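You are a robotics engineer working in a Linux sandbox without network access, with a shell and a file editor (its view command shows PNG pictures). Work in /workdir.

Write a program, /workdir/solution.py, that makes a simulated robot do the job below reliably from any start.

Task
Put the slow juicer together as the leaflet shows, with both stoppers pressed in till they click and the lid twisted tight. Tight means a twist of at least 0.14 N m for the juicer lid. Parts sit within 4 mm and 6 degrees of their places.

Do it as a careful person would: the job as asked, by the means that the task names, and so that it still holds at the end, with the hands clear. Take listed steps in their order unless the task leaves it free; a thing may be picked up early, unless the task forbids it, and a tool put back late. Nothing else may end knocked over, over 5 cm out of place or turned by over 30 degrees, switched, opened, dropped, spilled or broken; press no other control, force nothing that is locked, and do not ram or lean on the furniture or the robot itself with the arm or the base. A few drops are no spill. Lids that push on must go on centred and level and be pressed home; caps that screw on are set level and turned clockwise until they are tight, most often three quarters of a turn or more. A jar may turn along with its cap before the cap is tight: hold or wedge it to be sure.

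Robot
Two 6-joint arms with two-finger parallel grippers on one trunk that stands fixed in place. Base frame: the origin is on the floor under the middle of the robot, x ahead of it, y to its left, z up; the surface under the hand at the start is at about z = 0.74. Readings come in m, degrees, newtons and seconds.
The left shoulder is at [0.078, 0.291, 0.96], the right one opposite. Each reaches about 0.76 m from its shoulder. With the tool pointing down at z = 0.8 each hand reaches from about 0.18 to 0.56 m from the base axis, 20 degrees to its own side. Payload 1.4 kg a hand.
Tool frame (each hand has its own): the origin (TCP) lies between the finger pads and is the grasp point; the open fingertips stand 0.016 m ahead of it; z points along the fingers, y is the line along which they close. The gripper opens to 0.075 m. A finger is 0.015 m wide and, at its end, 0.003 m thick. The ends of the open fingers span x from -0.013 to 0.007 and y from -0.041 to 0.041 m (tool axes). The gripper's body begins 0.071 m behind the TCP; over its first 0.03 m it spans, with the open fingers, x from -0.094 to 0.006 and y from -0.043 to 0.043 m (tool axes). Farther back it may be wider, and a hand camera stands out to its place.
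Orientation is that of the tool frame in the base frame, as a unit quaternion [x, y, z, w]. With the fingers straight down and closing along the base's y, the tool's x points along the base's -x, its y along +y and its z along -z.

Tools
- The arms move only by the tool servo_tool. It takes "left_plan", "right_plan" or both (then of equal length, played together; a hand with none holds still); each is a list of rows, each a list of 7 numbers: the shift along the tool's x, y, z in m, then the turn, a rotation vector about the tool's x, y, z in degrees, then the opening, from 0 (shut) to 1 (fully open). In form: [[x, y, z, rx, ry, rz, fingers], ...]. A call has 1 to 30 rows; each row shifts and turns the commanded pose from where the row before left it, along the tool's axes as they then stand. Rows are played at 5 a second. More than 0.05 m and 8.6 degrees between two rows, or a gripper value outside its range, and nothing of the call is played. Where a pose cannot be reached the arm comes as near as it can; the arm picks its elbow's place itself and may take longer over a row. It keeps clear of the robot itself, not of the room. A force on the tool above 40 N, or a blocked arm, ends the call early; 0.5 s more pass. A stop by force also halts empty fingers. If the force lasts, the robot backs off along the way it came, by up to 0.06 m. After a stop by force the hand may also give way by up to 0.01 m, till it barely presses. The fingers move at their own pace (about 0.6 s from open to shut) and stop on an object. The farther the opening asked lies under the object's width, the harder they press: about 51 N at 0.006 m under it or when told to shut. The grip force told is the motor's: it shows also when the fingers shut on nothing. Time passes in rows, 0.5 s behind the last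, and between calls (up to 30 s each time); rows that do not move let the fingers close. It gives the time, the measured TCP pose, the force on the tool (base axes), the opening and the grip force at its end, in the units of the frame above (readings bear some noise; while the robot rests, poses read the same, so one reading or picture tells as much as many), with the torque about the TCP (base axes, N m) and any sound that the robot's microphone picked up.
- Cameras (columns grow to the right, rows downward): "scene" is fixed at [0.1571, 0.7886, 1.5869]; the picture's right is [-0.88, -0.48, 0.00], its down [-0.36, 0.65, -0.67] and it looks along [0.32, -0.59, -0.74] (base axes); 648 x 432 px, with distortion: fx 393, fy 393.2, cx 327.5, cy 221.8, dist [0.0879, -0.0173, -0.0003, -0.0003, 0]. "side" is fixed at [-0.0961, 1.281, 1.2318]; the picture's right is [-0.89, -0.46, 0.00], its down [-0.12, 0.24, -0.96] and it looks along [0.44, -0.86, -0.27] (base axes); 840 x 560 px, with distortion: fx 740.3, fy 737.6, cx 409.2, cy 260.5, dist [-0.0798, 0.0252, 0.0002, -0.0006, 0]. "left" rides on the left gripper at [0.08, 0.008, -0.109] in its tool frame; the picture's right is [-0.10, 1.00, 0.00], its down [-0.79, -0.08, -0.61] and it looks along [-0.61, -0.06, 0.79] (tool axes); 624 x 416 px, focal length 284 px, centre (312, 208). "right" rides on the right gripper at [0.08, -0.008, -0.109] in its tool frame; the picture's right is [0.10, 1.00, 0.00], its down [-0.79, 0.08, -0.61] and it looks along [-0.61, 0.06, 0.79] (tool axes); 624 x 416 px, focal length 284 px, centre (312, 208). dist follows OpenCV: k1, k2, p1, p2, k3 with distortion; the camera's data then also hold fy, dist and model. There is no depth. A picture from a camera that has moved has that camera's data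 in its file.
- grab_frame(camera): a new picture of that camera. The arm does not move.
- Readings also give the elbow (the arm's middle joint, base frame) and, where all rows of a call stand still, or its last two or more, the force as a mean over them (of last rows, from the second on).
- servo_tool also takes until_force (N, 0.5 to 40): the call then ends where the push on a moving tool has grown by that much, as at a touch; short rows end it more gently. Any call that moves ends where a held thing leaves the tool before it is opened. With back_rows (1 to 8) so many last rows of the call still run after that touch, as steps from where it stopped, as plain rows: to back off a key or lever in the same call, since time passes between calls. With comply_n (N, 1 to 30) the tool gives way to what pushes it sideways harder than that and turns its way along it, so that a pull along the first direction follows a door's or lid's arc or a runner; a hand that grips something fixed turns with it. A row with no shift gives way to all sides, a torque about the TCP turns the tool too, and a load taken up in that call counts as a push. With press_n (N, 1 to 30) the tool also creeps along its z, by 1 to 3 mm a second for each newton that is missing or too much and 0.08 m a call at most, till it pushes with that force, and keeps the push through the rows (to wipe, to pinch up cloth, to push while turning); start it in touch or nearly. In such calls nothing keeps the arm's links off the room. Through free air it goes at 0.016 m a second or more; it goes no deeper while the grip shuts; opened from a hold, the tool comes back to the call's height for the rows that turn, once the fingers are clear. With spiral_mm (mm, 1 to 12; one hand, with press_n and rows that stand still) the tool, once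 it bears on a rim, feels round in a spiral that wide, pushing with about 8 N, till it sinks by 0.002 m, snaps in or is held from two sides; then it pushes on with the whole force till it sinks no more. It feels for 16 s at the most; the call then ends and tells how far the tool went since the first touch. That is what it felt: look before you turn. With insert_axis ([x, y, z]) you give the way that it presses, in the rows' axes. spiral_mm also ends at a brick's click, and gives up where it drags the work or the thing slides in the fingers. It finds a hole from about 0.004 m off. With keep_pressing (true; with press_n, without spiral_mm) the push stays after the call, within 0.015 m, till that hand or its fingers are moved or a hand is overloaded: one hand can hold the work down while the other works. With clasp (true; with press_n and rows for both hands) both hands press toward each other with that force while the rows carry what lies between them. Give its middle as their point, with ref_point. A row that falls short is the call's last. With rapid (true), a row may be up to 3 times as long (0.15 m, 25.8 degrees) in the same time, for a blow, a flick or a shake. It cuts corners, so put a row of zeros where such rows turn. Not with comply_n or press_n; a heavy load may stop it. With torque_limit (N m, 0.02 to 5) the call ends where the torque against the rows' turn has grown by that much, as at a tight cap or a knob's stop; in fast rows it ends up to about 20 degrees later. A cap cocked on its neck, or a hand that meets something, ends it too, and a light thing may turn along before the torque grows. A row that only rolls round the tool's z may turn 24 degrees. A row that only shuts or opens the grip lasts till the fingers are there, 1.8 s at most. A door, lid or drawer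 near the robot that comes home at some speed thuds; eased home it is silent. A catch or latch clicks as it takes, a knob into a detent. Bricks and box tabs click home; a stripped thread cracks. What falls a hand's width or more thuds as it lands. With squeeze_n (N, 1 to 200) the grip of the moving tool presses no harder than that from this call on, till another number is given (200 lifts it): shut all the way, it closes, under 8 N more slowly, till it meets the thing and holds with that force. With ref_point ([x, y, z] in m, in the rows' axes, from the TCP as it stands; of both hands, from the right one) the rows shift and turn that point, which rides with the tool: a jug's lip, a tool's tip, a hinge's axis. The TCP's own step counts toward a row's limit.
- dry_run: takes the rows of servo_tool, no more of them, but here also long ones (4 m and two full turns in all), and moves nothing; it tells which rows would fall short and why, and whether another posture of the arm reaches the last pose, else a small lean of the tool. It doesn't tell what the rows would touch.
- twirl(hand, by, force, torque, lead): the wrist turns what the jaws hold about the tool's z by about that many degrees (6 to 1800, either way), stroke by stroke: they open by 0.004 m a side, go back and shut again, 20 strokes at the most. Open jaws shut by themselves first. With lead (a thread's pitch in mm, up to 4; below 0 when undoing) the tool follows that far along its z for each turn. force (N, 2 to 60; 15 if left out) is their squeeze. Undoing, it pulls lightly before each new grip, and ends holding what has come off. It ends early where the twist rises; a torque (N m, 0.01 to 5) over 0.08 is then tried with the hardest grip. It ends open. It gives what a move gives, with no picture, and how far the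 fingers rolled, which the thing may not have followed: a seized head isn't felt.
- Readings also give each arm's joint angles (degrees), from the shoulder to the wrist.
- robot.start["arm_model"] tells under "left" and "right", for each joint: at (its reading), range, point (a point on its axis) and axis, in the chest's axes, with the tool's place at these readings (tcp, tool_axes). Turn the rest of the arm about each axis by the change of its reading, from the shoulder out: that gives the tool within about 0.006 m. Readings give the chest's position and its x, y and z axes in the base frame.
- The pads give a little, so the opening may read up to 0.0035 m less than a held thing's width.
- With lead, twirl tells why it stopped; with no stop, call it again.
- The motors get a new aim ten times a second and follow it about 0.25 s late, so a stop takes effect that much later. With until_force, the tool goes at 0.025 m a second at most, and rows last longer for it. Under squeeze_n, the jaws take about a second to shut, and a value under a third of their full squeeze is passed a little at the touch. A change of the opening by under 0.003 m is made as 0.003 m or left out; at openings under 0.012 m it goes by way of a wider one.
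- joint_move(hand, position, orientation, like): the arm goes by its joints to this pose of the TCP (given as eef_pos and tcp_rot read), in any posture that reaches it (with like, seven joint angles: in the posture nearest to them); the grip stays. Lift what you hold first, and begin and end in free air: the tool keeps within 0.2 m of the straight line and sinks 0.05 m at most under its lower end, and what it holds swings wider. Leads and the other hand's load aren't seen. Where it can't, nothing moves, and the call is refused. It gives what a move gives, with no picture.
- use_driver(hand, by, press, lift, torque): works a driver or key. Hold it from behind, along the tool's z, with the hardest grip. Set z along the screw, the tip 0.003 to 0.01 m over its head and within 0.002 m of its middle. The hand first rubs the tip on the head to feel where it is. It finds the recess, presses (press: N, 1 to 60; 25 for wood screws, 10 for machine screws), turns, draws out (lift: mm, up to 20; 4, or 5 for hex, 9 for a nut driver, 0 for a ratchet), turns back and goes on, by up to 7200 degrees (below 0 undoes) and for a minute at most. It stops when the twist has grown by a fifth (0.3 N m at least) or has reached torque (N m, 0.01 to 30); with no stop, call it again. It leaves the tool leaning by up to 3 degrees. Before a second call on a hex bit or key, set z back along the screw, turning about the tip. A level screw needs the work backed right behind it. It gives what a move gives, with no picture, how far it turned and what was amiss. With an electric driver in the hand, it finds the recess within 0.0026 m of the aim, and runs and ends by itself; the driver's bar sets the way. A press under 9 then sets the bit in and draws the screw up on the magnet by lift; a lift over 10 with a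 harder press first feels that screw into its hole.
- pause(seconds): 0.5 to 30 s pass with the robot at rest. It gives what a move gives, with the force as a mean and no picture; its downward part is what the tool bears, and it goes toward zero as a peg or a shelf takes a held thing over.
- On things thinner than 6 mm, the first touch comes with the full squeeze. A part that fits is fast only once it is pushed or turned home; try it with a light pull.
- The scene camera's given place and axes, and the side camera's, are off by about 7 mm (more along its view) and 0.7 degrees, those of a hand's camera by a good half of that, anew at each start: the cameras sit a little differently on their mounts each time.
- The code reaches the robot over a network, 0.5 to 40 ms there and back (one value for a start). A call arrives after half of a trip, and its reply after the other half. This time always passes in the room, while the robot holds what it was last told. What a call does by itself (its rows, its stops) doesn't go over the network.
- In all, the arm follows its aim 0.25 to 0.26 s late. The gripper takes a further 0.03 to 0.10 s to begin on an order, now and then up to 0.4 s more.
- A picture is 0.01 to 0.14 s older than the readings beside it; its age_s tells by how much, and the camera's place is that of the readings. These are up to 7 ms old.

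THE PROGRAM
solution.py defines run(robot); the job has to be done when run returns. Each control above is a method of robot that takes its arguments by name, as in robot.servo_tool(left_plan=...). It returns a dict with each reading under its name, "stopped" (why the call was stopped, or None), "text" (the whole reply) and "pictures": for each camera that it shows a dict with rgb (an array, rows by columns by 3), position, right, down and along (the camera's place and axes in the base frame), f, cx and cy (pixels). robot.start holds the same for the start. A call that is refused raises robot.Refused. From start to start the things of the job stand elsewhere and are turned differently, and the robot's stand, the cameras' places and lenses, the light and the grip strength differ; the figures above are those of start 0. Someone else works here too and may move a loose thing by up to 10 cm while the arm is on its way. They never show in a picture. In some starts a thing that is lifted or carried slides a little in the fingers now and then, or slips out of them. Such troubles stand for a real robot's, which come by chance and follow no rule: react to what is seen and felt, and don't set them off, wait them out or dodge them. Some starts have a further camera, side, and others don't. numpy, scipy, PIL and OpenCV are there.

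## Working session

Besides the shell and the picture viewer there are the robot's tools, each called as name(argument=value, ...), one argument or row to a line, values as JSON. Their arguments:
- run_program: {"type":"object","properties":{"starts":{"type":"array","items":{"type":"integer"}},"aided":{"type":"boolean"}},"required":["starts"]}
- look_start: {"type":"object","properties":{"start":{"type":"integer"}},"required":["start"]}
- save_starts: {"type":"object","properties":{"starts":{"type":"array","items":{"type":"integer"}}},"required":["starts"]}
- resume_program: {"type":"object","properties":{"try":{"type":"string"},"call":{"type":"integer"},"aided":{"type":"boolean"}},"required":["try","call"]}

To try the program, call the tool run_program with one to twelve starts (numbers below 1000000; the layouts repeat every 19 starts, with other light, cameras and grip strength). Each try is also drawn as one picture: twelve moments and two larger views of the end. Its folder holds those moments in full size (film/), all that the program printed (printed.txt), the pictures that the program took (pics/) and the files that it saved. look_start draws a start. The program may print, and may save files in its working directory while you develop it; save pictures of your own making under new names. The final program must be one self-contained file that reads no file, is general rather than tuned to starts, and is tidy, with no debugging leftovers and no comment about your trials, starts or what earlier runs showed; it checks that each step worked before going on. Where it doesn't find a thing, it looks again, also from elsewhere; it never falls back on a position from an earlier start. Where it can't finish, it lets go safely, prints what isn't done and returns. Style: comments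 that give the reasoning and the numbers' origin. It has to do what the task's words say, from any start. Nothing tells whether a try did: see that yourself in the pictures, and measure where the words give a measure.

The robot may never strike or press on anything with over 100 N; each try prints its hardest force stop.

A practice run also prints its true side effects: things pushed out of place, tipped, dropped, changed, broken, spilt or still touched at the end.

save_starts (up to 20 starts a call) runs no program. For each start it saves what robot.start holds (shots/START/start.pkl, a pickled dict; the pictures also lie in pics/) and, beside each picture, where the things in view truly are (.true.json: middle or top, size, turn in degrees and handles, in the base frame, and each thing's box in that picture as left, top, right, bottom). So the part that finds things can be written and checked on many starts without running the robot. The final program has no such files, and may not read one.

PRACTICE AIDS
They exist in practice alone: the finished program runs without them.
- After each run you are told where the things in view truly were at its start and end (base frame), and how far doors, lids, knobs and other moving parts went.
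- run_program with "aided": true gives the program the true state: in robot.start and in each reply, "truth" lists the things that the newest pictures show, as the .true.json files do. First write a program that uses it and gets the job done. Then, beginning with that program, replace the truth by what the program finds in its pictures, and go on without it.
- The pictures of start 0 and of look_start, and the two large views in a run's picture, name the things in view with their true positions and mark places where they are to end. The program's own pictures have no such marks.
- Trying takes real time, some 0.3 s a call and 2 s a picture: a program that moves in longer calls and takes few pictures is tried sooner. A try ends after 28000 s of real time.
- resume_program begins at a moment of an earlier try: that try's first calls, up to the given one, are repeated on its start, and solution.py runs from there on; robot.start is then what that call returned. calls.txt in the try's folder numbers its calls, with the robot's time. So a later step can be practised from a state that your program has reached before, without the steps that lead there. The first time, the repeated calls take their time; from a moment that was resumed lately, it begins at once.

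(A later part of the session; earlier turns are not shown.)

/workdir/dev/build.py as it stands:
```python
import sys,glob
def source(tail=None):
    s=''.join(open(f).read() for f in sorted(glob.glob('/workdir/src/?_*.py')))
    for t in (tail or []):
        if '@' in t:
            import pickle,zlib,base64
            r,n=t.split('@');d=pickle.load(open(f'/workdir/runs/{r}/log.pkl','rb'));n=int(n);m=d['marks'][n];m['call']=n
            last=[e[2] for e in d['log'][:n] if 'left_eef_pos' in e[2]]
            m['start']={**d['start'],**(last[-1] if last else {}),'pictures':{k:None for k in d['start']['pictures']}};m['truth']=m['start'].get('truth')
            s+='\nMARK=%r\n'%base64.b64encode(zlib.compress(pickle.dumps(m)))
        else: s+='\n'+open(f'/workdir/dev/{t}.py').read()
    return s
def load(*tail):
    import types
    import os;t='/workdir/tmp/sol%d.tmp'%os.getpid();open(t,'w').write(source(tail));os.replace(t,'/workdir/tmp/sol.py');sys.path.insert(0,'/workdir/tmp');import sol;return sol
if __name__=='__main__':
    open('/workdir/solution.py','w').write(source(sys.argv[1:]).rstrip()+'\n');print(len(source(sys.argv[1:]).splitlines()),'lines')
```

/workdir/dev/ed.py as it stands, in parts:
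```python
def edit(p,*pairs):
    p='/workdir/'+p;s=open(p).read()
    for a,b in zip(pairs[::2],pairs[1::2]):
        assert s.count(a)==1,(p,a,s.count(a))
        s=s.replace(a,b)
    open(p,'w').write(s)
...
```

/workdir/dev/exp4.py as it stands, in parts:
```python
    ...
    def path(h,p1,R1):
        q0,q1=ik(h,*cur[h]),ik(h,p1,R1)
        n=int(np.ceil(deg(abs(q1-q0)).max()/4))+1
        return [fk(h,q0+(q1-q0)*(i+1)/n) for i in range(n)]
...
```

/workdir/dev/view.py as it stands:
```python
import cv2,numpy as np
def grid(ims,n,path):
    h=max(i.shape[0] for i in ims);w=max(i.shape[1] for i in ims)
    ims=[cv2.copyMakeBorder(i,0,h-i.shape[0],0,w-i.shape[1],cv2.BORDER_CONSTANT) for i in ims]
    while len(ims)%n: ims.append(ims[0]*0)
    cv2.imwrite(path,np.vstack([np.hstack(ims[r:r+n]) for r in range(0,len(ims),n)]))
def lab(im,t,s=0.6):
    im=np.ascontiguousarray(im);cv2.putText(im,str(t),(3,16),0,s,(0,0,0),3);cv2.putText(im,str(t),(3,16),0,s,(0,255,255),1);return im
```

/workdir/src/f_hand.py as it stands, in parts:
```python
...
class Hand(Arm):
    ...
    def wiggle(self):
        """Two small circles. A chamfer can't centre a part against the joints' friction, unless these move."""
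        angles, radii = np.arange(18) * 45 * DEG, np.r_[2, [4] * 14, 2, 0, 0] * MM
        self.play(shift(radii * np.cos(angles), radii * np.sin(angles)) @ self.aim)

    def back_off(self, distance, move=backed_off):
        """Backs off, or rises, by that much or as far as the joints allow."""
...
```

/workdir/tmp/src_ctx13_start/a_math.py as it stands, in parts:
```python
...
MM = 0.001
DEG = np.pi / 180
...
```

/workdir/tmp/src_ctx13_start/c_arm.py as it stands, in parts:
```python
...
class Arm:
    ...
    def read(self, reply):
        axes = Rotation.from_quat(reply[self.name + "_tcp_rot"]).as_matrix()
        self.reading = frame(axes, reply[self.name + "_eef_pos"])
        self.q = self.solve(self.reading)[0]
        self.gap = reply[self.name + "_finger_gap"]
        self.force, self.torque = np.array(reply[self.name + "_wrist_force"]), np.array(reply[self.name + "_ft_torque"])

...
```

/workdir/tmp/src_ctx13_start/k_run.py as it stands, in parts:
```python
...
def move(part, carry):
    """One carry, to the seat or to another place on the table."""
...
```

```bash
cd /workdir && awk '/== .* juice cup/,/== .* screen/' runs/049_start152/trace.txt | cut -c1-170; grep -h "seen" runs/049_start15[345]/trace.txt | grep yaw
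```

```text
== 66 juice cup right tilt45 cost1.7 
  !! 69 confirm Lost the juice cup isn't where it was
  spotted 73 juice cup False 0  at[ 388. -374.    0.] err[-14 -80  -1] foot0 tilt0
  sought 88 juice cup  at[ 401. -293.    1.] err[-1  0 -1] foot0 tilt0 lean0
  relocated 88 juice cup  at[ 401. -293.    1.] err[-1  0 -1] foot0 tilt0
== 88 juice cup right tilt45 cost1.7 
    look 90 q0.64 n68 j-1 L1  at[ 401. -294.    1.] err[-1 -1 -1] foot0 tilt0 gap74.7
    look 94 q0.62 n76 j-1 L1  at[ 401. -294.    1.] err[-1 -1  0] foot0 tilt0 gap74.7
    look 97 q0.63 n84 j-1 L1  at[ 401. -294.    1.] err[-2 -1  0] foot0 tilt0 gap74.7
    held 101 q0.58 n71 j-1 L1  at[ 400. -294.   42.] err[ 1 -1  2] foot39 tilt0 gap55.3
    held 103 q0.64 n71 j-1 L1  off[-0.7 -0.8 18. ] lean1 err[1 2 1] foot26 tilt3 gap55.3
    held 108 q0.67 n70 j-1 L1  off[-2.3  0.1  9.5] lean1 err[1 2 1] foot18 tilt3 gap55.3
    held 112 q0.72 n71 j-1 L1  off[0.6 2.1 2.3] lean0 err[2 3 0] foot12 tilt2 gap55.3
  descend 112 True aside [0. 0.] F [-0. -1.  1.]
    seen 116 q0.49 n62 j-1 L1  off[-0.3  2.2 -0.2] lean0 err[ 0  2 -1] foot12 tilt0
  moved 116 juice cup True
== 116 sieve right tilt50 cost1.5 
    look 118 q0.50 n182 j-1 L1  at[416.   9.  -0.] err[-1  1 -1] foot0 tilt0 gap75.0
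    look 122 q0.50 n161 j-1 L1  at[416.   9.  -0.] err[-1  1 -1] foot0 tilt0 gap75.0
    look 125 q0.48 n148 j-1 L1  at[416.   9.  -0.] err[-1  1 -1] foot0 tilt0 gap75.0
    held 129 q0.45 n136 j-1 L1  at[416.   9.  38.] err[-1  0  0] foot38 tilt0 gap57.0
    held 131 q0.53 n140 j-1 L1  off[ 1.8  0.9 32. ] lean1 err[ 0  0 -1] foot116 tilt1 gap57.0
    held 136 q0.43 n140 j-1 L1  off[-1.8 -0.2  8.7] lean0 err[ 0 -1 -1] foot93 tilt0 gap57.0
    held 141 q0.43 n139 j-1 L1  off[-1.1 -0.1 -0.2] lean0 err[ 0 -2 -1] foot84 tilt0 gap57.0
  descend 141 True aside [0. 0.] F [2. 1. 0.]
    seen 145 q0.51 n184 j-1 L1  off[-1.3 -0.4 -0.2] lean0 err[ 0 -3 -1] foot83 tilt0
  moved 145 sieve True
== 145 bowl left tilt35 cost4.3 
    look 148 q0.57 n289 j-1 L1  at[645. 453.  -0.] err[ 1  2 -1] foot0 tilt0 yaw est-48 true-49 gap19.8
    look 152 q0.57 n330 j-1 L1  at[645. 453.  -0.] err[ 1  2 -1] foot0 tilt0 yaw est-48 true-49 gap19.8
    look 155 q0.56 n351 j-1 L1  at[645. 453.  -0.] err[ 1  2 -1] foot0 tilt0 yaw est-48 true-49 gap19.8
    held 161 q0.56 n320 j-1 L1  at[637. 454.  36.] err[ 2  3 -1] foot34 tilt1 yaw est-45 true-45 gap3.6
    held 163 q0.61 n335 j-1 L1  off[-4.8 -1.5 47. ] lean1 err[1 1 0] foot170 tilt2 yaw est-0 true0 gap3.6
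    held 168 q0.61 n334 j-1 L1  off[-2.  -1.6 38.9] lean1 err[ 1  2 -1] foot163 tilt1 yaw est-0 true0 gap3.6
    held 177 q0.57 n270 j-1 L1  off[ 0.8 -0.3 -0.5] lean1 err[ 0  1 -1] foot125 tilt0 yaw est0 true0 gap3.6
  descend 177 True aside [0. 0.] F [-3.  1. -2.]
    seen 181 q0.62 n239 j-1 L1  off[ 0.2 -1.2  0.1] lean1 err[0 0 0] foot125 tilt0 yaw est0 true0
  moved 181 bowl True
== 181 seal left tilt30 cost3.7 
    look 183 q0.73 n63 j-1 L1  at[369. -74.   0.] err[-1  0 -1] foot0 tilt0 gap42.6
    look 187 q0.73 n68 j-1 L1  at[369. -74.   0.] err[-1  0 -1] foot0 tilt0 gap42.6
    look 190 q0.65 n70 j-1 L1  at[369. -74.   0.] err[-1  0 -1] foot0 tilt0 gap42.6
    held 194 q0.62 n48 j-1 L1  at[369. -74.  39.] err[-2  1 -1] foot39 tilt0 gap24.5
    held 196 q0.62 n48 j-1 L1  off[-0.5 -1.4 69.9] lean1 err[ 2  0 -1] foot199 tilt1 gap24.5
    held 201 q0.65 n48 j-1 L1  off[-0.1 -1.4 37.2] lean0 err[ 1  0 -2] foot167 tilt1 gap24.5
    held 205 q0.56 n47 j-1 L1  off[-0.2 -0.1 23.7] lean0 err[ 1  0 -2] foot154 tilt2 gap27.6
  descend 205 True aside [0. 0.] F [ 3. -1.  4.]
  finished 213 True  off[ -6.    1.7 -11.5] lean2 err[ -6   2 -12] foot129 tilt0 F [ 1. -1. 22.] T [-0.7 -0.5  0.5]
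    seen 217 q0.48 n52 j-1 L1  off[-0.2  0.  -0.4] lean1 err[ 0  0 -1] foot129 tilt0
  moved 217 seal True
== 217 cage left tilt35 cost2.6 
    look 219 q0.70 n460 j-1 L1  at[455. 376.   0.] err[ 0  2 -1] foot0 tilt0 yaw est-8 true-8 gap22.4
    look 223 q0.66 n491 j-1 L1  at[455. 376.   0.] err[ 0  2 -1] foot0 tilt0 yaw est-8 true-8 gap22.4
    look 226 q0.61 n527 j-1 L1  at[455. 377.   0.] err[ 0  2 -1] foot0 tilt0 yaw est-8 true-8 gap22.4
    held 230 q0.64 n523 j-1 L1  at[454. 376.  38.] err[ 0  2 -1] foot37 tilt1 yaw est-8 true-8 gap4.4
    held 232 q0.56 n386 j-1 L1  off[ 1.7 -2.8 72.4] lean1 err[ 0  0 -1] foot201 tilt1 yaw est-1 true-1 gap4.4
    held 237 q0.58 n401 j-1 L1  off[-2.4 -1.2 59.7] lean0 err[0 1 0] foot188 tilt1 yaw est-0 true-1 gap4.4
    held 249 q0.49 n457 j-1 L1  off[ 0.5 -0.5 -0. ] lean0 err[ 0  0 -1] foot129 tilt0 yaw est-0 true-1 gap4.4
  descend 249 True aside [0. 0.] F [ 4. -1.  4.]
    seen 253 q0.65 n417 j-1 L1  off[ 0.9 -0.6 -0. ] lean0 err[ 0  0 -1] foot129 tilt0 yaw est-0 true-1
  moved 253 cage True
== 253 screen left tilt40 cost1.9 
    seen 272 q0.66 n293 j-1 L1  at[502. 301.   0.] err[ 1  1 -1] foot0 tilt0 yaw est-80 true-80
    seen 333 q0.62 n173 j-1 L1  off[ 0.  -0.8 -0.7] lean0 err[ 0  0 -1] foot125 tilt0 yaw est-0 true0
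    seen 433 q0.66 n422 j-1 L1  off[ 0.8 -1.  -0. ] lean0 err[ 0  1 -1] foot129 tilt0 yaw est-0 true0
    seen 225 q0.64 n169 j-1 L1  off[ 1.  -1.4 -0.8] lean0 err[ 0 -1 -1] foot125 tilt0 yaw est-0 true-1
    seen 335 q0.60 n455 j-1 L1  off[ 0.8 -1.  -0.2] lean0 err[ 1  0 -1] foot129 tilt0 yaw est-0 true0
    seen 272 q0.55 n228 j-1 L1  off[-0.3 -0.2 -0.2] lean1 err[-1  1 -1] foot125 tilt0 yaw est-0 true0
    seen 344 q0.55 n300 j-1 L1  off[ 0.4 -0.  -0.4] lean0 err[-1  2 -1] foot129 tilt0 yaw est-0 true0
```

```bash
cd /workdir && cat > dev/t62.py <<'E'
import pickle,sys,glob,numpy as np,re
for f in sorted(glob.glob('/workdir/runs/%s/log.pkl'%sys.argv[1])):
    d=pickle.load(open(f,'rb'));tr=open(f.replace('log.pkl','trace.txt')).read()
    steps=[(int(m[0]),m[1]) for m in re.findall(r'^== (\d+) (\w+(?: cup| stopper)?)',tr,re.M)]
    out=[];last=None
    for i,e in enumerate(d['log']):
        T={t['name']:t for t in e[2].get('truth') or []}
        if not all(k in T for k in('wiper cage','juicer bowl','juicer base')): continue
        c,b,B=T['wiper cage'],T['juicer bowl'],T['juicer base']
        if abs(c['centre'][2]-.902)>.002 or np.hypot(*np.subtract(c['centre'],B['centre'])[:2])>.01: continue
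        y=(round((c['yaw']-B['yaw']+90)%180-90),round((b['yaw']-B['yaw']+90)%180-90))
        if y!=last: out.append('%s%d:%d/%d'%([s for n,s in steps if n<=i+1][-1][:3],i+1,*y));last=y
    print(f.split('/')[-2],' '.join(out))
    del d
E
timeout 550 python3 dev/t62.py '04[1-9]_*'
```

```text
041_start131 cag257:0/0 jui390:0/-1 lid419:-1/-1 lid420:-2/-1 lid430:-1/-1 lid439:-1/0 lid441:-1/-1 lid442:-2/-1 lid451:-1/-1 lid453:-2/-1
041_start132 cag259:0/0 jui382:0/1 jui384:1/1 lid414:0/0 lid424:-1/0 lid433:0/0 lid435:-1/-1 lid443:-1/0 lid444:-1/-1
041_start134 
041_start136 cag377:0/0 pul486:0/1 jui488:-1/0 jui512:-2/-1 jui515:-1/0 lid549:-2/-1 lid561:-1/-1 lid562:-1/0 lid567:-1/-1 lid569:-2/-1 lid572:-1/0 lid581:0/1 lid586:-1/0 lid587:0/1 lid588:-2/-1
041_start145 cag267:0/0 pul367:-1/-1 jui397:0/0 jui400:1/0 jui403:2/1 lid433:1/1 lid440:1/0 lid445:1/1 lid450:1/0 lid452:0/0 lid465:-1/-1
041_start146 cag316:-1/-1 jui445:0/0 jui447:0/1 jui448:0/0 jui450:0/1 lid479:0/0 lid481:-1/0 lid494:0/1 lid496:-2/-1 lid503:-1/0 lid509:-2/-1
042_start134 
043_start134 cag400:0/-1 jui533:0/0 jui537:1/0 jui539:0/0 lid565:1/0 lid568:0/-1 lid575:-1/-1 lid585:0/-1 lid589:-1/-1 lid595:-1/-2 lid602:-1/-1
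044_start12 
044_start5 cag568:-1/0 cag584:0/0 cag605:-1/0 cag606:0/-1 cag612:0/0 cag629:-1/0 cag646:0/0 jui818:1/0 jui821:0/0
044_start8 
049_start152 cag248:-1/0 pul349:-1/-1 pul350:-1/0 pul351:-1/-1 jui377:0/0 jui380:-1/-1 lid411:-2/-1 lid415:-1/-1 lid431:-2/-2 lid433:-2/-1 lid434:-1/-1 lid438:-1/0 lid442:-1/-1 lid443:-2/-1 lid444:-2/-2
049_start153 cag428:0/0 pul551:1/0 jui593:1/1 lid631:0/0 lid634:0/-1 lid638:-1/-1 lid647:0/-1 lid650:-1/-1
049_start154 cag330:0/-1 pul436:-1/-1 jui465:-1/-2 lid495:0/-2 lid497:0/-1 lid498:0/-2 lid520:0/-1 lid522:1/-1 lid524:1/0 lid525:0/-1 lid526:0/-2 lid532:0/-1
049_start155 cag339:0/0 jui476:0/1 lid505:1/1 lid507:1/0 lid509:0/0 lid510:0/-1 lid512:1/0 lid513:0/0 lid515:1/0 lid517:0/0 lid522:1/0 lid524:0/0 lid528:0/-1 lid530:0/0 lid537:0/-1 lid539:0/0 lid547:0/-1 lid550:-1/-1 lid551:0/-1 hop576:0/0
```

```bash
cd /workdir && cat dev/pics.py; ls runs/045_start152/pics | wc -l; grep -c . runs/045_start152/calls.txt; grep grab runs/045_start152/calls.txt | awk '{printf "%s ",$1}'
```

```text
import sys,pickle,cv2,numpy as np;sys.path.insert(0,'dev')
from view import *
d=pickle.load(open(f'runs/{sys.argv[1]}/log.pkl','rb'));ims=[]
crop=eval(sys.argv[4]) if len(sys.argv)>4 else (0,624,0,416,1)
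for i,(n,k,r) in enumerate(d['log'],1):
    if r['pictures'] and i in eval(sys.argv[2]):
        for c,p in r['pictures'].items():
            im=cv2.imdecode(p['rgb'],1)[:,:,::-1]
            if c in('left','right'): im=im[crop[2]:crop[3],crop[0]:crop[1]][::-1,::-1]
            ims.append(lab(cv2.resize(im,None,fx=crop[4],fy=crop[4],interpolation=cv2.INTER_CUBIC),f'{i} {c}'))
grid(ims,int(sys.argv[3]),'tmp/a.png');print(len(ims))
392
534
3 4 6 8 10 12 14 16 18 20 23 25 27 29 31 33 35 37 40 41 42 43 44 46 47 48 50 53 58 60 61 62 65 69 73 76 77 78 80 83 87 89 90 91 94 98 102 104 105 106 108 111 115 117 118 119 122 126 130 133 134 135 137 140 144 146 147 148 151 159 163 165 166 167 169 172 176 178 179 180 183 188 200 202 203 204 206 209 213 215 216 217 220 232 236 238 239 240 242 245 249 251 252 253 256 265 268 272 276 278 279 280 282 285 289 291 292 293 296 300 306 311 313 314 315 317 320 324 326 327 328 331 335 345 346 347 349 352 356 358 359 360 363 367 377 378 379 381 384 388 390 391 392 395 402 416 441 442 443 445 448 452 454 455 456 459 463 467 470 471 472 474 477 481 483 484 485 488 494 498 500 501 502 504 507 511 513 514 515 518 529 533 
```

```bash
cd /workdir && cat > dev/upics.py <<'E'
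# pictures of an unrecorded run by call number
import sys,glob,cv2;sys.path.insert(0,'dev')
from view import *
run=sys.argv[1];calls=[int(l.split()[0]) for l in open(f'runs/{run}/calls.txt') if 'grab' in l]
fs=[f for f in sorted(glob.glob(f'runs/{run}/pics/*.png')) if not f.split('/')[-1].startswith('000')]
print(len(calls),len(fs))
crop=eval(sys.argv[4]) if len(sys.argv)>4 else (0,624,0,416,1);ims=[]
for c,f in zip(calls,fs):
    if c in eval(sys.argv[2]):
        im=cv2.imread(f)[:,:,::-1]
        if 'left' in f or 'right' in f: im=im[crop[2]:crop[3],crop[0]:crop[1]][::-1,::-1]
        ims.append(lab(cv2.resize(im,None,fx=crop[4],fy=crop[4],interpolation=cv2.INTER_CUBIC),f'{c}'))
grid(ims,int(sys.argv[3]),'tmp/a.png');print(len(ims))
E
python3 dev/upics.py 045_start152 "[202,213,215,220,232,236,268,276,300]" 3 "(80,544,100,416,1)"
```

```text
192 192
9
```

View /workdir/tmp/a.png

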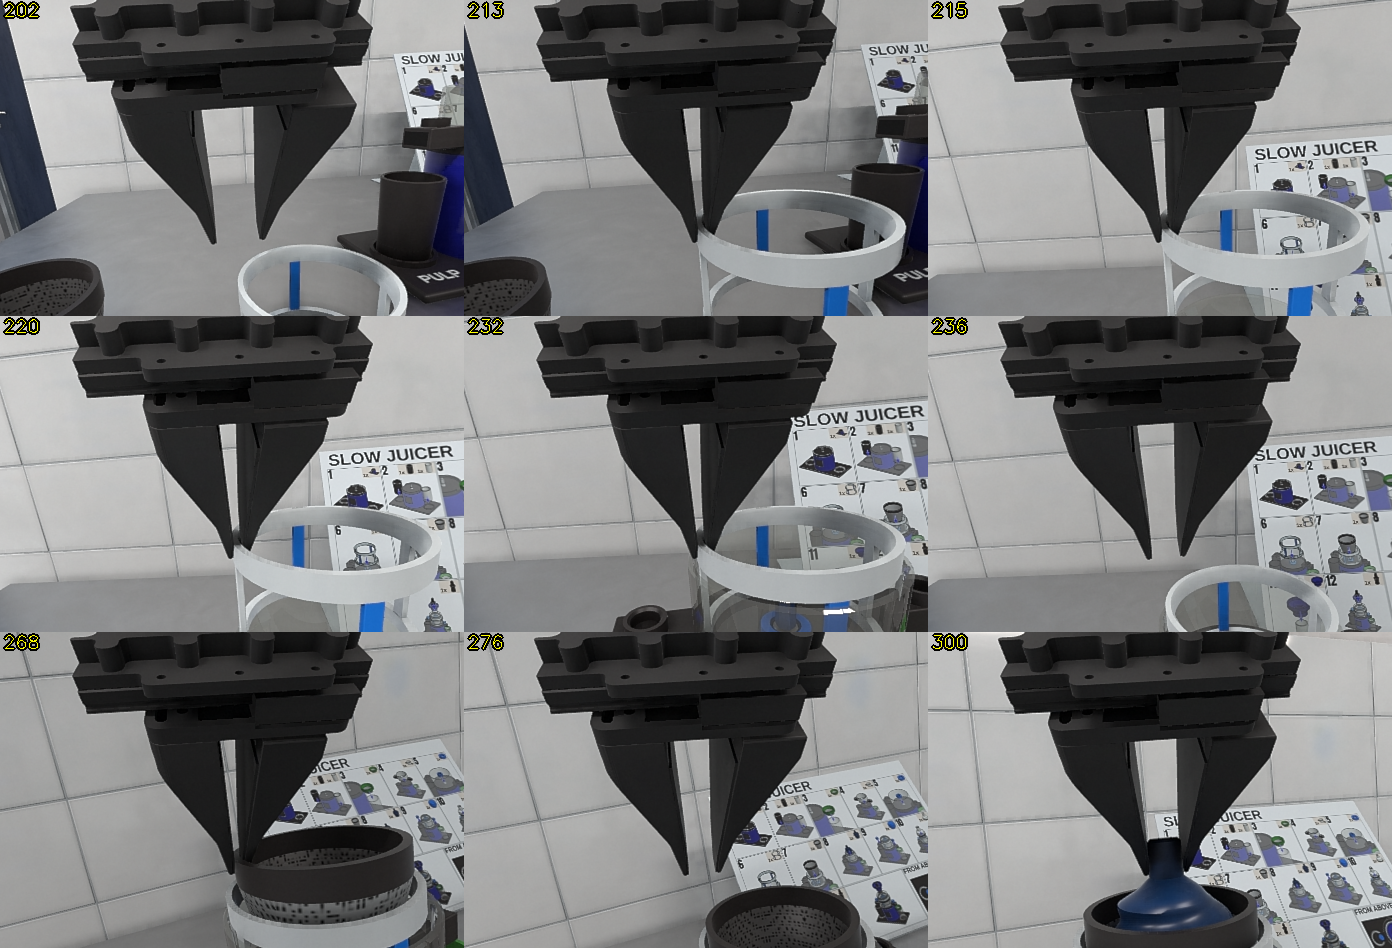

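```bash
cd /workdir && sed -i 's/im=cv2.imread(f)\[:,:,::-1\]/im=cv2.imread(f)/' dev/upics.py && cat > solution.py <<'E'
def run(robot):
    for c in ('scene','left'):
        r=robot.grab_frame(camera=c)
        print([(t['name'],t['yaw']) for t in r['truth'] if t['name'] in('wiper cage','juicer bowl','juicer base')])
    raise SystemExit
E
```

```text
(no output)
```

resume_program(
  try="045_start152",
  call=256,
  aided=true,
)

```text
start 152: the program ran to its end; ended at 318 s after 2 calls; force stops 0; side effects: jc screen is still touched; picture: runs/050_start152/film.png
truly, at the start (base frame, m): juicer base middle [0.589, 0.145, 0.818], turned -80.0 degrees; juice cup middle [0.389, -0.37, 0.783], turned 37.0 degrees; pulp cup middle [0.348, 0.374, 0.783], turned 19.0 degrees; cup sieve middle [0.416, 0.01, 0.752], turned -77.0 degrees; juicer bowl middle [0.642, 0.453, 0.769], turned -129.0 degrees; shaft seal middle [0.369, -0.072, 0.744], turned -175.0 degrees; wiper cage middle [0.454, 0.376, 0.773], turned -88.0 degrees; juicing screen middle [0.441, 0.55, 0.779], turned 132.0 degrees; auger middle [0.385, 0.232, 0.784], turned -171.0 degrees; hopper middle [0.531, -0.33, 0.762], turned -109.0 degrees; pusher middle [0.494, -0.144, 0.788], turned 0.0 degrees; spout stopper middle [0.431, 0.075, 0.75], turned -13.0 degrees; spout stopper middle [0.328, 0.063, 0.75], turned -126.0 degrees; juicer lid middle [0.62, -0.164, 0.792], turned -167.0 degrees
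truly, at the end (base frame, m): juicer base middle [0.589, 0.145, 0.818], turned -80.0 degrees; juice cup middle [0.605, 0.049, 0.795], turned 107.0 degrees; pulp cup middle [0.573, 0.24, 0.795], turned -30.0 degrees; cup sieve middle [0.607, 0.05, 0.836], turned -59.0 degrees; juicer bowl middle [0.589, 0.144, 0.894], turned -81.0 degrees; shaft seal middle [0.589, 0.145, 0.873], turned -145.0 degrees; wiper cage middle [0.59, 0.143, 0.902], turned -81.0 degrees; juicing screen middle [0.588, 0.143, 0.942], turned 80.0 degrees; auger middle [0.385, 0.232, 0.784], turned -171.0 degrees; hopper middle [0.531, -0.33, 0.762], turned -109.0 degrees; pusher middle [0.494, -0.144, 0.788], turned 0.0 degrees; spout stopper middle [0.431, 0.075, 0.75], turned -13.0 degrees; spout stopper middle [0.328, 0.063, 0.75], turned -126.0 degrees; juicer lid middle [0.62, -0.164, 0.792], turned -167.0 degrees; juicer leaflet middle [0.867, -0.135, 0.873], turned -89.0 degrees
[('juicer base', -80.0), ('juicer bowl', -81.0), ('wiper cage', -81.0)]
[('juicer base', -80.0), ('juicer bowl', -81.0), ('wiper cage', -81.0)]
```

resume_program(
  try="045_start152",
  call=276,
  aided=true,
)

```text
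start 152: the program ran to its end; ended at 337 s after 2 calls; force stops 0; side effects: none; picture: runs/051_start152/film.png
truly, at the start (base frame, m): juicer base middle [0.589, 0.145, 0.818], turned -80.0 degrees; juice cup middle [0.389, -0.37, 0.783], turned 37.0 degrees; pulp cup middle [0.348, 0.374, 0.783], turned 19.0 degrees; cup sieve middle [0.416, 0.01, 0.752], turned -77.0 degrees; juicer bowl middle [0.642, 0.453, 0.769], turned -129.0 degrees; shaft seal middle [0.369, -0.072, 0.744], turned -175.0 degrees; wiper cage middle [0.454, 0.376, 0.773], turned -88.0 degrees; juicing screen middle [0.441, 0.55, 0.779], turned 132.0 degrees; auger middle [0.385, 0.232, 0.784], turned -171.0 degrees; hopper middle [0.531, -0.33, 0.762], turned -109.0 degrees; pusher middle [0.494, -0.144, 0.788], turned 0.0 degrees; spout stopper middle [0.431, 0.075, 0.75], turned -13.0 degrees; spout stopper middle [0.328, 0.063, 0.75], turned -126.0 degrees; juicer lid middle [0.62, -0.164, 0.792], turned -167.0 degrees
truly, at the end (base frame, m): juicer base middle [0.589, 0.145, 0.818], turned -80.0 degrees; juice cup middle [0.605, 0.049, 0.795], turned 107.0 degrees; pulp cup middle [0.573, 0.24, 0.795], turned -30.0 degrees; cup sieve middle [0.607, 0.05, 0.836], turned -59.0 degrees; juicer bowl middle [0.589, 0.144, 0.894], turned -81.0 degrees; shaft seal middle [0.589, 0.145, 0.873], turned -145.0 degrees; wiper cage middle [0.59, 0.144, 0.902], turned -81.0 degrees; juicing screen middle [0.59, 0.145, 0.908], turned 79.0 degrees; auger middle [0.385, 0.232, 0.784], turned -171.0 degrees; hopper middle [0.531, -0.33, 0.762], turned -109.0 degrees; pusher middle [0.494, -0.144, 0.788], turned 0.0 degrees; spout stopper middle [0.431, 0.075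, 0.75], turned -13.0 degrees; spout stopper middle [0.328, 0.063, 0.75], turned -126.0 degrees; juicer lid middle [0.62, -0.164, 0.792], turned -167.0 degrees
[('juicer base', -80.0), ('juicer bowl', -81.0), ('wiper cage', -81.0)]
[('juicer base', -80.0), ('juicer bowl', -81.0), ('wiper cage', -81.0)]
```

resume_program(
  try="045_start152",
  call=402,
  aided=true,
)

```text
start 152: the program ran to its end; ended at 492 s after 2 calls; force stops 0; side effects: jc lid is still touched; picture: runs/052_start152/film.png
truly, at the start (base frame, m): juicer base middle [0.589, 0.145, 0.818], turned -80.0 degrees; juice cup middle [0.389, -0.37, 0.783], turned 37.0 degrees; pulp cup middle [0.348, 0.374, 0.783], turned 19.0 degrees; cup sieve middle [0.416, 0.01, 0.752], turned -77.0 degrees; juicer bowl middle [0.642, 0.453, 0.769], turned -129.0 degrees; shaft seal middle [0.369, -0.072, 0.744], turned -175.0 degrees; wiper cage middle [0.454, 0.376, 0.773], turned -88.0 degrees; juicing screen middle [0.441, 0.55, 0.779], turned 132.0 degrees; auger middle [0.385, 0.232, 0.784], turned -171.0 degrees; hopper middle [0.531, -0.33, 0.762], turned -109.0 degrees; pusher middle [0.494, -0.144, 0.788], turned 0.0 degrees; spout stopper middle [0.431, 0.075, 0.75], turned -13.0 degrees; spout stopper middle [0.328, 0.063, 0.75], turned -126.0 degrees; juicer lid middle [0.62, -0.164, 0.792], turned -167.0 degrees
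truly, at the end (base frame, m): juicer base middle [0.589, 0.145, 0.818], turned -80.0 degrees; juice cup middle [0.605, 0.049, 0.795], turned 107.0 degrees; pulp cup middle [0.573, 0.24, 0.795], turned -30.0 degrees; cup sieve middle [0.607, 0.05, 0.836], turned -59.0 degrees; juicer bowl middle [0.589, 0.145, 0.894], turned -80.0 degrees; wiper cage middle [0.588, 0.144, 0.902], turned -86.0 degrees; juicing screen middle [0.587, 0.145, 0.908], turned 78.0 degrees; auger middle [0.588, 0.145, 0.922], turned 165.0 degrees; hopper middle [0.531, -0.33, 0.762], turned -109.0 degrees; pusher middle [0.494, -0.144, 0.788], turned 0.0 degrees; spout stopper middle [0.575, 0.224, 0.897], turned -35.0 degrees; spout stopper middle [0.602, 0.066, 0.897], turned -137.0 degrees; juicer lid middle [0.588, 0.145, 0.972], turned -139.0 degrees; juicer leaflet middle [0.867, -0.135, 0.873], turned -89.0 degrees
[('juicer base', -80.0), ('juicer bowl', -80.0), ('wiper cage', -86.0)]
[('juicer base', -80.0), ('juicer bowl', -80.0), ('wiper cage', -86.0)]
```

```bash
cd /workdir && python3 dev/upics.py 045_start152 "[311,335,345,367,377,402]" 3 "(80,544,100,416,1)"; sed -n 300,402p runs/045_start152/calls.txt | awk '{printf "%s:%s%s ",$1,$2,($4=="grab_frame"?"G":"")}'
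```

```text
192 192
6
300:360.7G 301:362.2 302:363.5 303:364.8 304:365.9 305:367.0 306:367.0G 307:368.8 308:370.1 309:371.0 310:372.5 311:372.5G 312:377.8 313:377.8G 314:378.1G 315:378.2G 316:380.1 317:380.1G 318:381.5 319:382.6 320:382.6G 321:383.9 322:385.0 323:386.3 324:386.3G 325:390.6 326:390.6G 327:391.0G 328:391.0G 329:392.7 330:393.8 331:393.8G 332:395.3 333:396.4 334:397.6 335:397.6G 336:400.0 337:401.9 338:403.6 339:405.3 340:406.6 341:408.0 342:409.5 343:414.2 344:419.0 345:419.0G 346:419.2G 347:419.2G 348:421.2 349:421.2G 350:422.6 351:423.7 352:423.7G 353:425.0 354:426.4 355:427.9 356:427.9G 357:432.9 358:432.9G 359:433.2G 360:433.2G 361:435.0 362:436.1 363:436.1G 364:437.6 365:438.7 366:439.8 367:439.8G 368:442.4 369:444.9 370:447.2 371:448.6 372:449.5 373:451.1 374:456.8 375:460.8 376:464.8 377:464.8G 378:464.9G 379:464.9G 380:466.9 381:466.9G 382:468.1 383:469.4 384:469.4G 385:470.7 386:472.2 387:473.8 388:473.8G 389:478.6 390:478.6G 391:478.8G 392:478.8G 393:480.8 394:482.0 395:482.0G 396:483.3 397:484.5 398:485.6 399:486.7 400:490.8 401:491.9 402:491.9G 
```

View /workdir/tmp/a.png

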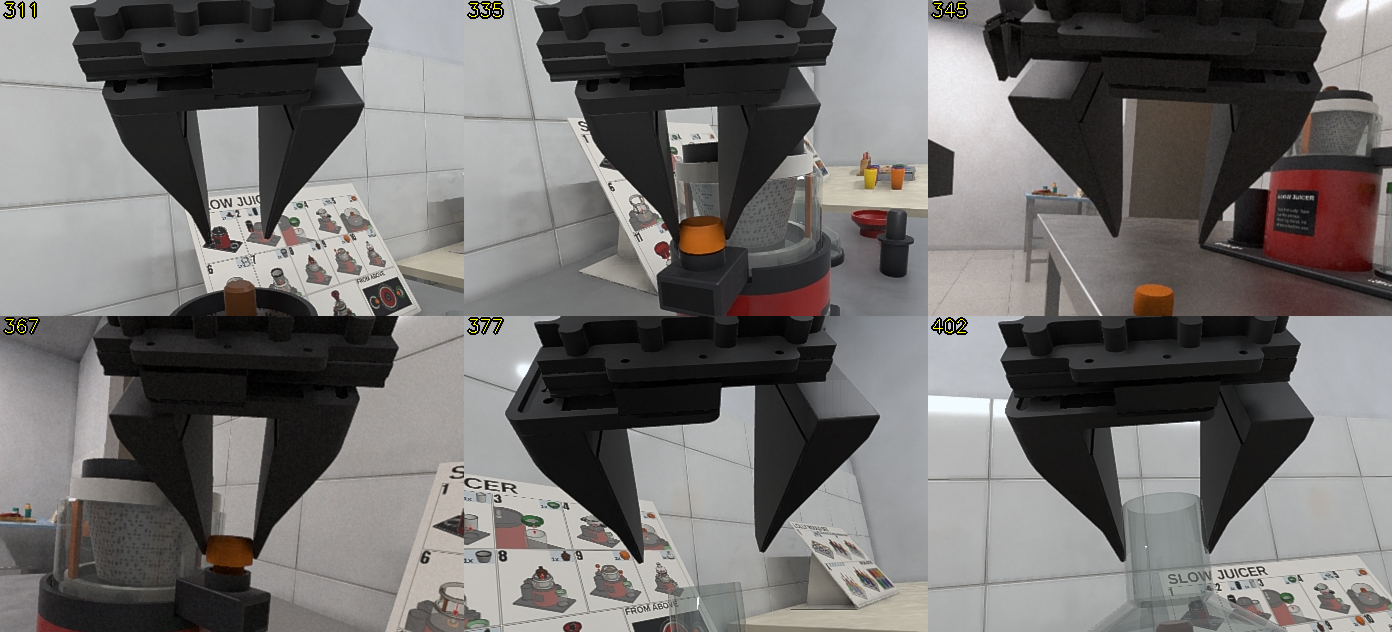

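```bash
cd /workdir && cat > solution.py <<'E'
import numpy as np
from scipy.spatial.transform import Rotation
def run(robot):
    def show(tag):
        r=robot.grab_frame(camera='scene')
        print(tag,[(t['name'][-4:],t['yaw'],t['centre'][2]) for t in r['truth'] if t['name'] in('wiper cage','juicer bowl','juicer lid')])
    h='left' if .03<robot.start['left_finger_gap']<.05 and robot.start['left_eef_pos'][0]>.45 else 'right'
    R=Rotation.from_quat(robot.start[h+'_tcp_rot']).as_matrix()
    def wiggle(a):
        r=np.r_[2,[4]*14,2,0,0]/1000;a=np.radians(a*45);p=np.vstack([[0,0,0],np.c_[r*np.cos(a),r*np.sin(a),0*r]])
        robot.servo_tool(**{h+'_plan':[[*d,0,0,0,0] for d in (np.diff(p,axis=0)@R).tolist()]})
    i=np.arange(18);show('before')
    wiggle(8-abs(i-8));show('both ways')
    wiggle(8-abs(i-8));show('both ways')
    wiggle(i);show('one way')
    wiggle(i);show('one way')
E
```

```text
(no output)
```

resume_program(
  try="045_start152",
  call=399,
  aided=true,
)

```text
start 152: the program ran to its end; ended at 503 s after 9 calls; force stops 0; side effects: jc lid is still touched; picture: runs/053_start152/film.png
truly, at the start (base frame, m): juicer base middle [0.589, 0.145, 0.818], turned -80.0 degrees; juice cup middle [0.389, -0.37, 0.783], turned 37.0 degrees; pulp cup middle [0.348, 0.374, 0.783], turned 19.0 degrees; cup sieve middle [0.416, 0.01, 0.752], turned -77.0 degrees; juicer bowl middle [0.642, 0.453, 0.769], turned -129.0 degrees; shaft seal middle [0.369, -0.072, 0.744], turned -175.0 degrees; wiper cage middle [0.454, 0.376, 0.773], turned -88.0 degrees; juicing screen middle [0.441, 0.55, 0.779], turned 132.0 degrees; auger middle [0.385, 0.232, 0.784], turned -171.0 degrees; hopper middle [0.531, -0.33, 0.762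], turned -109.0 degrees; pusher middle [0.494, -0.144, 0.788], turned 0.0 degrees; spout stopper middle [0.431, 0.075, 0.75], turned -13.0 degrees; spout stopper middle [0.328, 0.063, 0.75], turned -126.0 degrees; juicer lid middle [0.62, -0.164, 0.792], turned -167.0 degrees
truly, at the end (base frame, m): juicer base middle [0.589, 0.145, 0.818], turned -80.0 degrees; juice cup middle [0.605, 0.049, 0.795], turned 107.0 degrees; pulp cup middle [0.573, 0.24, 0.795], turned -30.0 degrees; cup sieve middle [0.607, 0.05, 0.836], turned -59.0 degrees; juicer bowl middle [0.588, 0.146, 0.894], turned -81.0 degrees; wiper cage middle [0.587, 0.145, 0.902], turned -82.0 degrees; juicing screen middle [0.588, 0.146, 0.908], turned 80.0 degrees; auger middle [0.589, 0.145, 0.921], turned 165.0 degrees; hopper middle [0.531, -0.33, 0.762], turned -109.0 degrees; pusher middle [0.494, -0.144, 0.788], turned 0.0 degrees; spout stopper middle [0.575, 0.225, 0.896], turned -35.0 degrees; spout stopper middle [0.601, 0.067, 0.896], turned -137.0 degrees; juicer lid middle [0.588, 0.144, 0.974], turned -139.0 degrees; juicer leaflet middle [0.867, -0.135, 0.873], turned -89.0 degrees
before [('bowl', -80.0, 0.894), ('cage', -81.0, 0.902), (' lid', -138.0, 0.979)]
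both ways [('bowl', -81.0, 0.894), ('cage', -82.0, 0.902), (' lid', -139.0, 0.975)]
both ways [('bowl', -80.0, 0.894), ('cage', -81.0, 0.902), (' lid', -139.0, 0.975)]
one way [('bowl', -81.0, 0.894), ('cage', -80.0, 0.902), (' lid', -139.0, 0.975)]
one way [('bowl', -81.0, 0.894), ('cage', -82.0, 0.902), (' lid', -139.0, 0.974)]
```

```bash
cd /workdir && python3 - <<'E'
import sys;sys.path.insert(0,'dev')
from ed import *
edit('src/f_hand.py',
'''        """Two small circles. A chamfer can't centre a part against the joints' friction, unless these move."""
        angles, radii = np.arange(18) * 45 * DEG, np.r_[2, [4] * 14, 2, 0, 0] * MM
''','''        """Two small circles. A chamfer can't centre a part against the joints' friction, unless these move.

        They go opposite ways, or they would roll the loose cage round in the bowl."""
        angles, radii = abs(np.arange(-8, 10)) * -45 * DEG, np.r_[2, [4] * 14, 2, 0, 0] * MM
''')
E
python3 dev/build.py aid rec trace; rm -f runs/04[1-3]_*/log.pkl
```

```text
2383 lines
```

run_program(
  starts=[156,157,158,159,160,161],
  aided=true,
)

```text
start 156: the program ran to its end; ended at 638 s after 506 calls; force stops 0; side effects: none; picture: runs/054_start156/film.png
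truly, at the start (base frame, m): juicer base middle [0.497, 0.002, 0.818], turned -98.0 degrees; juice cup middle [0.268, -0.164, 0.783], turned -89.0 degrees; pulp cup middle [0.318, 0.107, 0.783], turned 165.0 degrees; cup sieve middle [0.341, -0.293, 0.752], turned -97.0 degrees; juicer bowl middle [0.554, 0.313, 0.769], turned -12.0 degrees; shaft seal middle [0.315, -0.086, 0.744], turned 168.0 degrees; wiper cage middle [0.353, 0.253, 0.773], turned -81.0 degrees; juicing screen middle [0.342, 0.417, 0.779], turned 113.0 degrees; auger middle [0.495, -0.375, 0.784], turned -95.0 degrees; hopper middle [0.27, -0.387, 0.762], turned -87.0 degrees; pusher middle [0.289, -0.016, 0.788], turned 177.0 degrees; spout stopper middle [0.371, -0.071, 0.75], turned 48.0 degrees; spout stopper middle [0.367, -0.119, 0.75], turned -19.0 degrees; juicer lid middle [0.512, -0.252, 0.792], turned 100.0 degrees
truly, at the end (base frame, m): juicer base middle [0.497, 0.002, 0.818], turned -98.0 degrees; pulp cup middle [0.51, 0.098, 0.795], turned 138.0 degrees; juicer bowl middle [0.497, 0.003, 0.894], turned -99.0 degrees; wiper cage middle [0.498, 0.003, 0.902], turned -98.0 degrees; juicing screen middle [0.498, 0.003, 0.908], turned 63.0 degrees; auger middle [0.497, 0.002, 0.922], turned -92.0 degrees; hopper middle [0.497, 0.004, 1.027], turned 12.0 degrees; pusher middle [0.498, 0.003, 1.019], turned -162.0 degrees; spout stopper middle [0.509, 0.082, 0.896], turned 30.0 degrees; juicer lid middle [0.497, 0.003, 0.967], turned -49.0 degrees
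pulcup juicup sie bow sea cag scr aug pulsto juisto lid hop pus
all seated | calls 506 real 1008 cpu 96

start 157: the program ran to its end; ended at 695 s after 556 calls; force stops 0; side effects: none; picture: runs/054_start157/film.png
truly, at the start (base frame, m): juicer base middle [0.49, 0.11, 0.818], turned 1.0 degrees; juice cup middle [0.311, -0.396, 0.783], turned 150.0 degrees; pulp cup middle [0.204, 0.214, 0.783], turned -94.0 degrees; cup sieve middle [0.27, 0.073, 0.752], turned -157.0 degrees; juicer bowl middle [0.554, 0.325, 0.769], turned 171.0 degrees; shaft seal middle [0.2, -0.026, 0.744], turned 122.0 degrees; wiper cage middle [0.304, 0.252, 0.773], turned -89.0 degrees; juicing screen middle [0.243, 0.396, 0.779], turned -152.0 degrees; auger middle [0.274, -0.27, 0.784], turned 81.0 degrees; hopper middle [0.512, -0.36, 0.762], turned -1.0 degrees; pusher middle [0.53, -0.256, 0.788], turned 153.0 degrees; spout stopper middle [0.314, 0.161, 0.75], turned -65.0 degrees; spout stopper middle [0.401, 0.002, 0.75], turned 139.0 degrees; juicer lid middle [0.453, -0.114, 0.792], turned -4.0 degrees
truly, at the end (base frame, m): juicer base middle [0.49, 0.11, 0.818], turned 1.0 degrees; juice cup middle [0.589, 0.111, 0.795], turned 172.0 degrees; pulp cup middle [0.391, 0.109, 0.795], turned 136.0 degrees; cup sieve middle [0.589, 0.11, 0.836], turned -96.0 degrees; juicer bowl middle [0.488, 0.11, 0.894], turned -1.0 degrees; wiper cage middle [0.489, 0.109, 0.902], turned -180.0 degrees; juicing screen middle [0.489, 0.109, 0.908], turned 130.0 degrees; auger middle [0.49, 0.11, 0.921], turned 125.0 degrees; hopper middle [0.489, 0.11, 1.027], turned 47.0 degrees; pusher middle [0.489, 0.111, 1.019], turned -177.0 degrees; spout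 stopper middle [0.568, 0.109, 0.896], turned -25.0 degrees; spout stopper middle [0.408, 0.111, 0.896], turned 167.0 degrees; juicer lid middle [0.488, 0.11, 0.967], turned -154.0 degrees
pulcup juicup (cag-) sie bow? bow sea? sea cag scr aug pulsto juisto lid hop pus
OFF stopper[-1.9 -2.4  0. ] t0 y0; stopper[-2.1  2.4  0. ] t0 y0 | calls 556 real 1061 cpu 111

start 158: the program ran to its end; ended at 869 s after 681 calls; force stops 0; side effects: none; picture: runs/054_start158/film.png
truly, at the start (base frame, m): juicer base middle [0.576, 0.033, 0.818], turned -91.0 degrees; juice cup middle [0.443, -0.534, 0.783], turned -170.0 degrees; pulp cup middle [0.36, 0.111, 0.783], turned -91.0 degrees; cup sieve middle [0.315, -0.059, 0.752], turned -167.0 degrees; juicer bowl middle [0.642, 0.364, 0.769], turned 32.0 degrees; shaft seal middle [0.324, 0.234, 0.744], turned 161.0 degrees; wiper cage middle [0.421, 0.222, 0.773], turned -91.0 degrees; juicing screen middle [0.385, 0.356, 0.779], turned -26.0 degrees; auger middle [0.43, -0.047, 0.784], turned -174.0 degrees; hopper middle [0.658, -0.494, 0.762], turned -163.0 degrees; pusher middle [0.348, -0.333, 0.788], turned -80.0 degrees; spout stopper middle [0.394, 0.045, 0.75], turned 42.0 degrees; spout stopper middle [0.407, -0.367, 0.75], turned -1.0 degrees; juicer lid middle [0.563, -0.188, 0.792], turned -93.0 degrees
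truly, at the end (base frame, m): juicer base middle [0.549, 0.038, 0.818], turned -80.0 degrees; juice cup middle [0.567, -0.06, 0.795], turned -78.0 degrees; pulp cup middle [0.532, 0.134, 0.795], turned -111.0 degrees; cup sieve middle [0.565, -0.059, 0.836], turned -147.0 degrees; juicer bowl middle [0.549, 0.039, 0.894], turned -82.0 degrees; wiper cage middle [0.548, 0.039, 0.902], turned -81.0 degrees; juicing screen middle [0.549, 0.038, 0.908], turned -67.0 degrees; auger middle [0.549, 0.038, 0.921], turned 169.0 degrees; hopper middle [0.549, 0.039, 1.027], turned -120.0 degrees; pusher middle [0.549, 0.038, 1.019], turned -42.0 degrees; spout stopper middle [0.561, -0.04, 0.896], turned 50.0 degrees; juicer lid middle [0.549, 0.039, 0.967], turned 105.0 degrees
<sought 47 juice cup> (aug-) <pulled 80 [552.9 41.5]> (aug-) (aug-) pulcup x juicup? juicup? x x juicup sie bow sea [332 the cage isn't where it was] (cag+) cag scr aug pulsto? pulsto juisto lid hop pus
all seated | calls 681 real 1273 cpu 135

start 159: the program ran to its end; ended at 643 s after 502 calls; force stops 0; side effects: none; picture: runs/054_start159/film.png
truly, at the start (base frame, m): juicer base middle [0.555, 0.076, 0.818], turned -99.0 degrees; juice cup middle [0.385, -0.375, 0.783], turned -148.0 degrees; pulp cup middle [0.379, 0.2, 0.783], turned 104.0 degrees; cup sieve middle [0.389, 0.096, 0.752], turned 16.0 degrees; juicer bowl middle [0.597, 0.425, 0.769], turned -113.0 degrees; shaft seal middle [0.431, 0.009, 0.744], turned 71.0 degrees; wiper cage middle [0.363, 0.328, 0.773], turned -107.0 degrees; juicing screen middle [0.372, 0.502, 0.779], turned -151.0 degrees; auger middle [0.409, -0.091, 0.784], turned 83.0 degrees; hopper middle [0.592, -0.372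, 0.762], turned -36.0 degrees; pusher middle [0.445, -0.255, 0.788], turned -8.0 degrees; spout stopper middle [0.316, 0.024, 0.75], turned -146.0 degrees; spout stopper middle [0.301, 0.12, 0.75], turned -37.0 degrees; juicer lid middle [0.599, -0.185, 0.792], turned -78.0 degrees
truly, at the end (base frame, m): juicer base middle [0.555, 0.076, 0.818], turned -99.0 degrees; juice cup middle [0.541, -0.02, 0.795], turned -88.0 degrees; pulp cup middle [0.57, 0.173, 0.795], turned 56.0 degrees; cup sieve middle [0.54, -0.02, 0.836], turned 17.0 degrees; juicer bowl middle [0.556, 0.077, 0.894], turned -100.0 degrees; wiper cage middle [0.556, 0.078, 0.902], turned -102.0 degrees; juicing screen middle [0.556, 0.077, 0.908], turned 149.0 degrees; auger middle [0.556, 0.076, 0.921], turned 87.0 degrees; hopper middle [0.555, 0.078, 1.027], turned -3.0 degrees; pusher middle [0.555, 0.078, 1.019], turned 33.0 degrees; spout stopper middle [0.542, -0.001, 0.896], turned -147.0 degrees; spout stopper middle [0.569, 0.156, 0.896], turned -46.0 degrees; juicer lid middle [0.556, 0.077, 0.967], turned 122.0 degrees
pulcup juicup sie bow (lid+) sea cag scr x aug pulsto juisto lid hop pus
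all seated | calls 502 real 1074 cpu 93

start 160: the program ran to its end; ended at 779 s after 605 calls; force stops 0; side effects: none; picture: runs/054_start160/film.png
truly, at the start (base frame, m): juicer base middle [0.456, 0.019, 0.818], turned -65.0 degrees; juice cup middle [0.344, -0.51, 0.783], turned 75.0 degrees; pulp cup middle [0.259, 0.089, 0.783], turned -17.0 degrees; cup sieve middle [0.255, -0.06, 0.752], turned -23.0 degrees; juicer bowl middle [0.59, 0.328, 0.769], turned -89.0 degrees; shaft seal middle [0.216, 0.021, 0.744], turned 12.0 degrees; wiper cage middle [0.252, 0.265, 0.773], turned 131.0 degrees; juicing screen middle [0.421, 0.32, 0.779], turned 70.0 degrees; auger middle [0.394, -0.393, 0.784], turned -71.0 degrees; hopper middle [0.521, -0.418, 0.762], turned -48.0 degrees; pusher middle [0.249, -0.227, 0.788], turned -7.0 degrees; spout stopper middle [0.184, -0.056, 0.75], turned -20.0 degrees; spout stopper middle [0.225, -0.409, 0.75], turned -111.0 degrees; juicer lid middle [0.414, -0.248, 0.792], turned 77.0 degrees; juicer leaflet middle [0.729, -0.249, 0.873], turned -83.0 degrees
truly, at the end (base frame, m): juicer base middle [0.456, 0.019, 0.818], turned -65.0 degrees; juice cup middle [0.498, -0.068, 0.795], turned -160.0 degrees; pulp cup middle [0.415, 0.108, 0.795], turned -1.0 degrees; cup sieve middle [0.499, -0.07, 0.836], turned 12.0 degrees; juicer bowl middle [0.456, 0.02, 0.894], turned -66.0 degrees; wiper cage middle [0.456, 0.02, 0.902], turned 116.0 degrees; juicing screen middle [0.456, 0.019, 0.908], turned 31.0 degrees; auger middle [0.456, 0.019, 0.921], turned -6.0 degrees; hopper middle [0.456, 0.02, 1.027], turned -1.0 degrees; pusher middle [0.455, 0.02, 1.019], turned 38.0 degrees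; spout stopper middle [0.489, -0.053, 0.896], turned 55.0 degrees; spout stopper middle [0.423, 0.093, 0.896], turned 83.0 degrees; juicer lid middle [0.456, 0.02, 0.967], turned -146.0 degrees
pulcup juicup sie bow sea? [188 the seal isn't where it was] (sea+) [194 the seal isn't where it was] (sea+) sea cag scr x aug pulsto juisto? juisto lid hop pus
all seated | calls 605 real 1234 cpu 121

start 161: the program ran to its end; ended at 791 s after 619 calls; force stops 0; side effects: none; picture: runs/054_start161/film.png
truly, at the start (base frame, m): juicer base middle [0.57, -0.01, 0.818], turned -90.0 degrees; juice cup middle [0.56, -0.396, 0.783], turned -105.0 degrees; pulp cup middle [0.751, 0.002, 0.783], turned 51.0 degrees; cup sieve middle [0.416, 0.004, 0.752], turned 71.0 degrees; juicer bowl middle [0.739, 0.33, 0.769], turned 42.0 degrees; shaft seal middle [0.402, -0.34, 0.744], turned -1.0 degrees; wiper cage middle [0.429, 0.241, 0.773], turned -107.0 degrees; juicing screen middle [0.451, 0.371, 0.779], turned -80.0 degrees; auger middle [0.418, -0.12, 0.784], turned 9.0 degrees; hopper middle [0.414, -0.235, 0.762], turned -35.0 degrees; pusher middle [0.369, -0.404, 0.788], turned 49.0 degrees; spout stopper middle [0.454, -0.407, 0.75], turned 59.0 degrees; spout stopper middle [0.539, -0.256, 0.75], turned -150.0 degrees; juicer lid middle [0.656, -0.27, 0.792], turned -6.0 degrees
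truly, at the end (base frame, m): juicer base middle [0.553, -0.023, 0.818], turned -96.0 degrees; juice cup middle [0.545, -0.12, 0.795], turned -41.0 degrees; pulp cup middle [0.562, 0.074, 0.795], turned 55.0 degrees; juicer bowl middle [0.554, -0.023, 0.894], turned -97.0 degrees; wiper cage middle [0.554, -0.023, 0.902], turned -96.0 degrees; juicing screen middle [0.554, -0.023, 0.908], turned -138.0 degrees; auger middle [0.554, -0.023, 0.922], turned -35.0 degrees; hopper middle [0.554, -0.023, 1.027], turned -14.0 degrees; pusher middle [0.553, -0.023, 1.019], turned 140.0 degrees; spout stopper middle [0.544, -0.102, 0.896], turned 142.0 degrees; spout stopper middle [0.563, 0.057, 0.896], turned -146.0 degrees; juicer lid middle [0.554, -0.023, 0.967], turned -158.0 degrees
<pulled 69 [548.5 -27.9]> pulcup juicup sie bow? bow sea cag scr aug pulsto? (hop+) [418 the hopper has been moved] pulsto juisto lid hop pus
all seated | calls 619 real 1227 cpu 112
```

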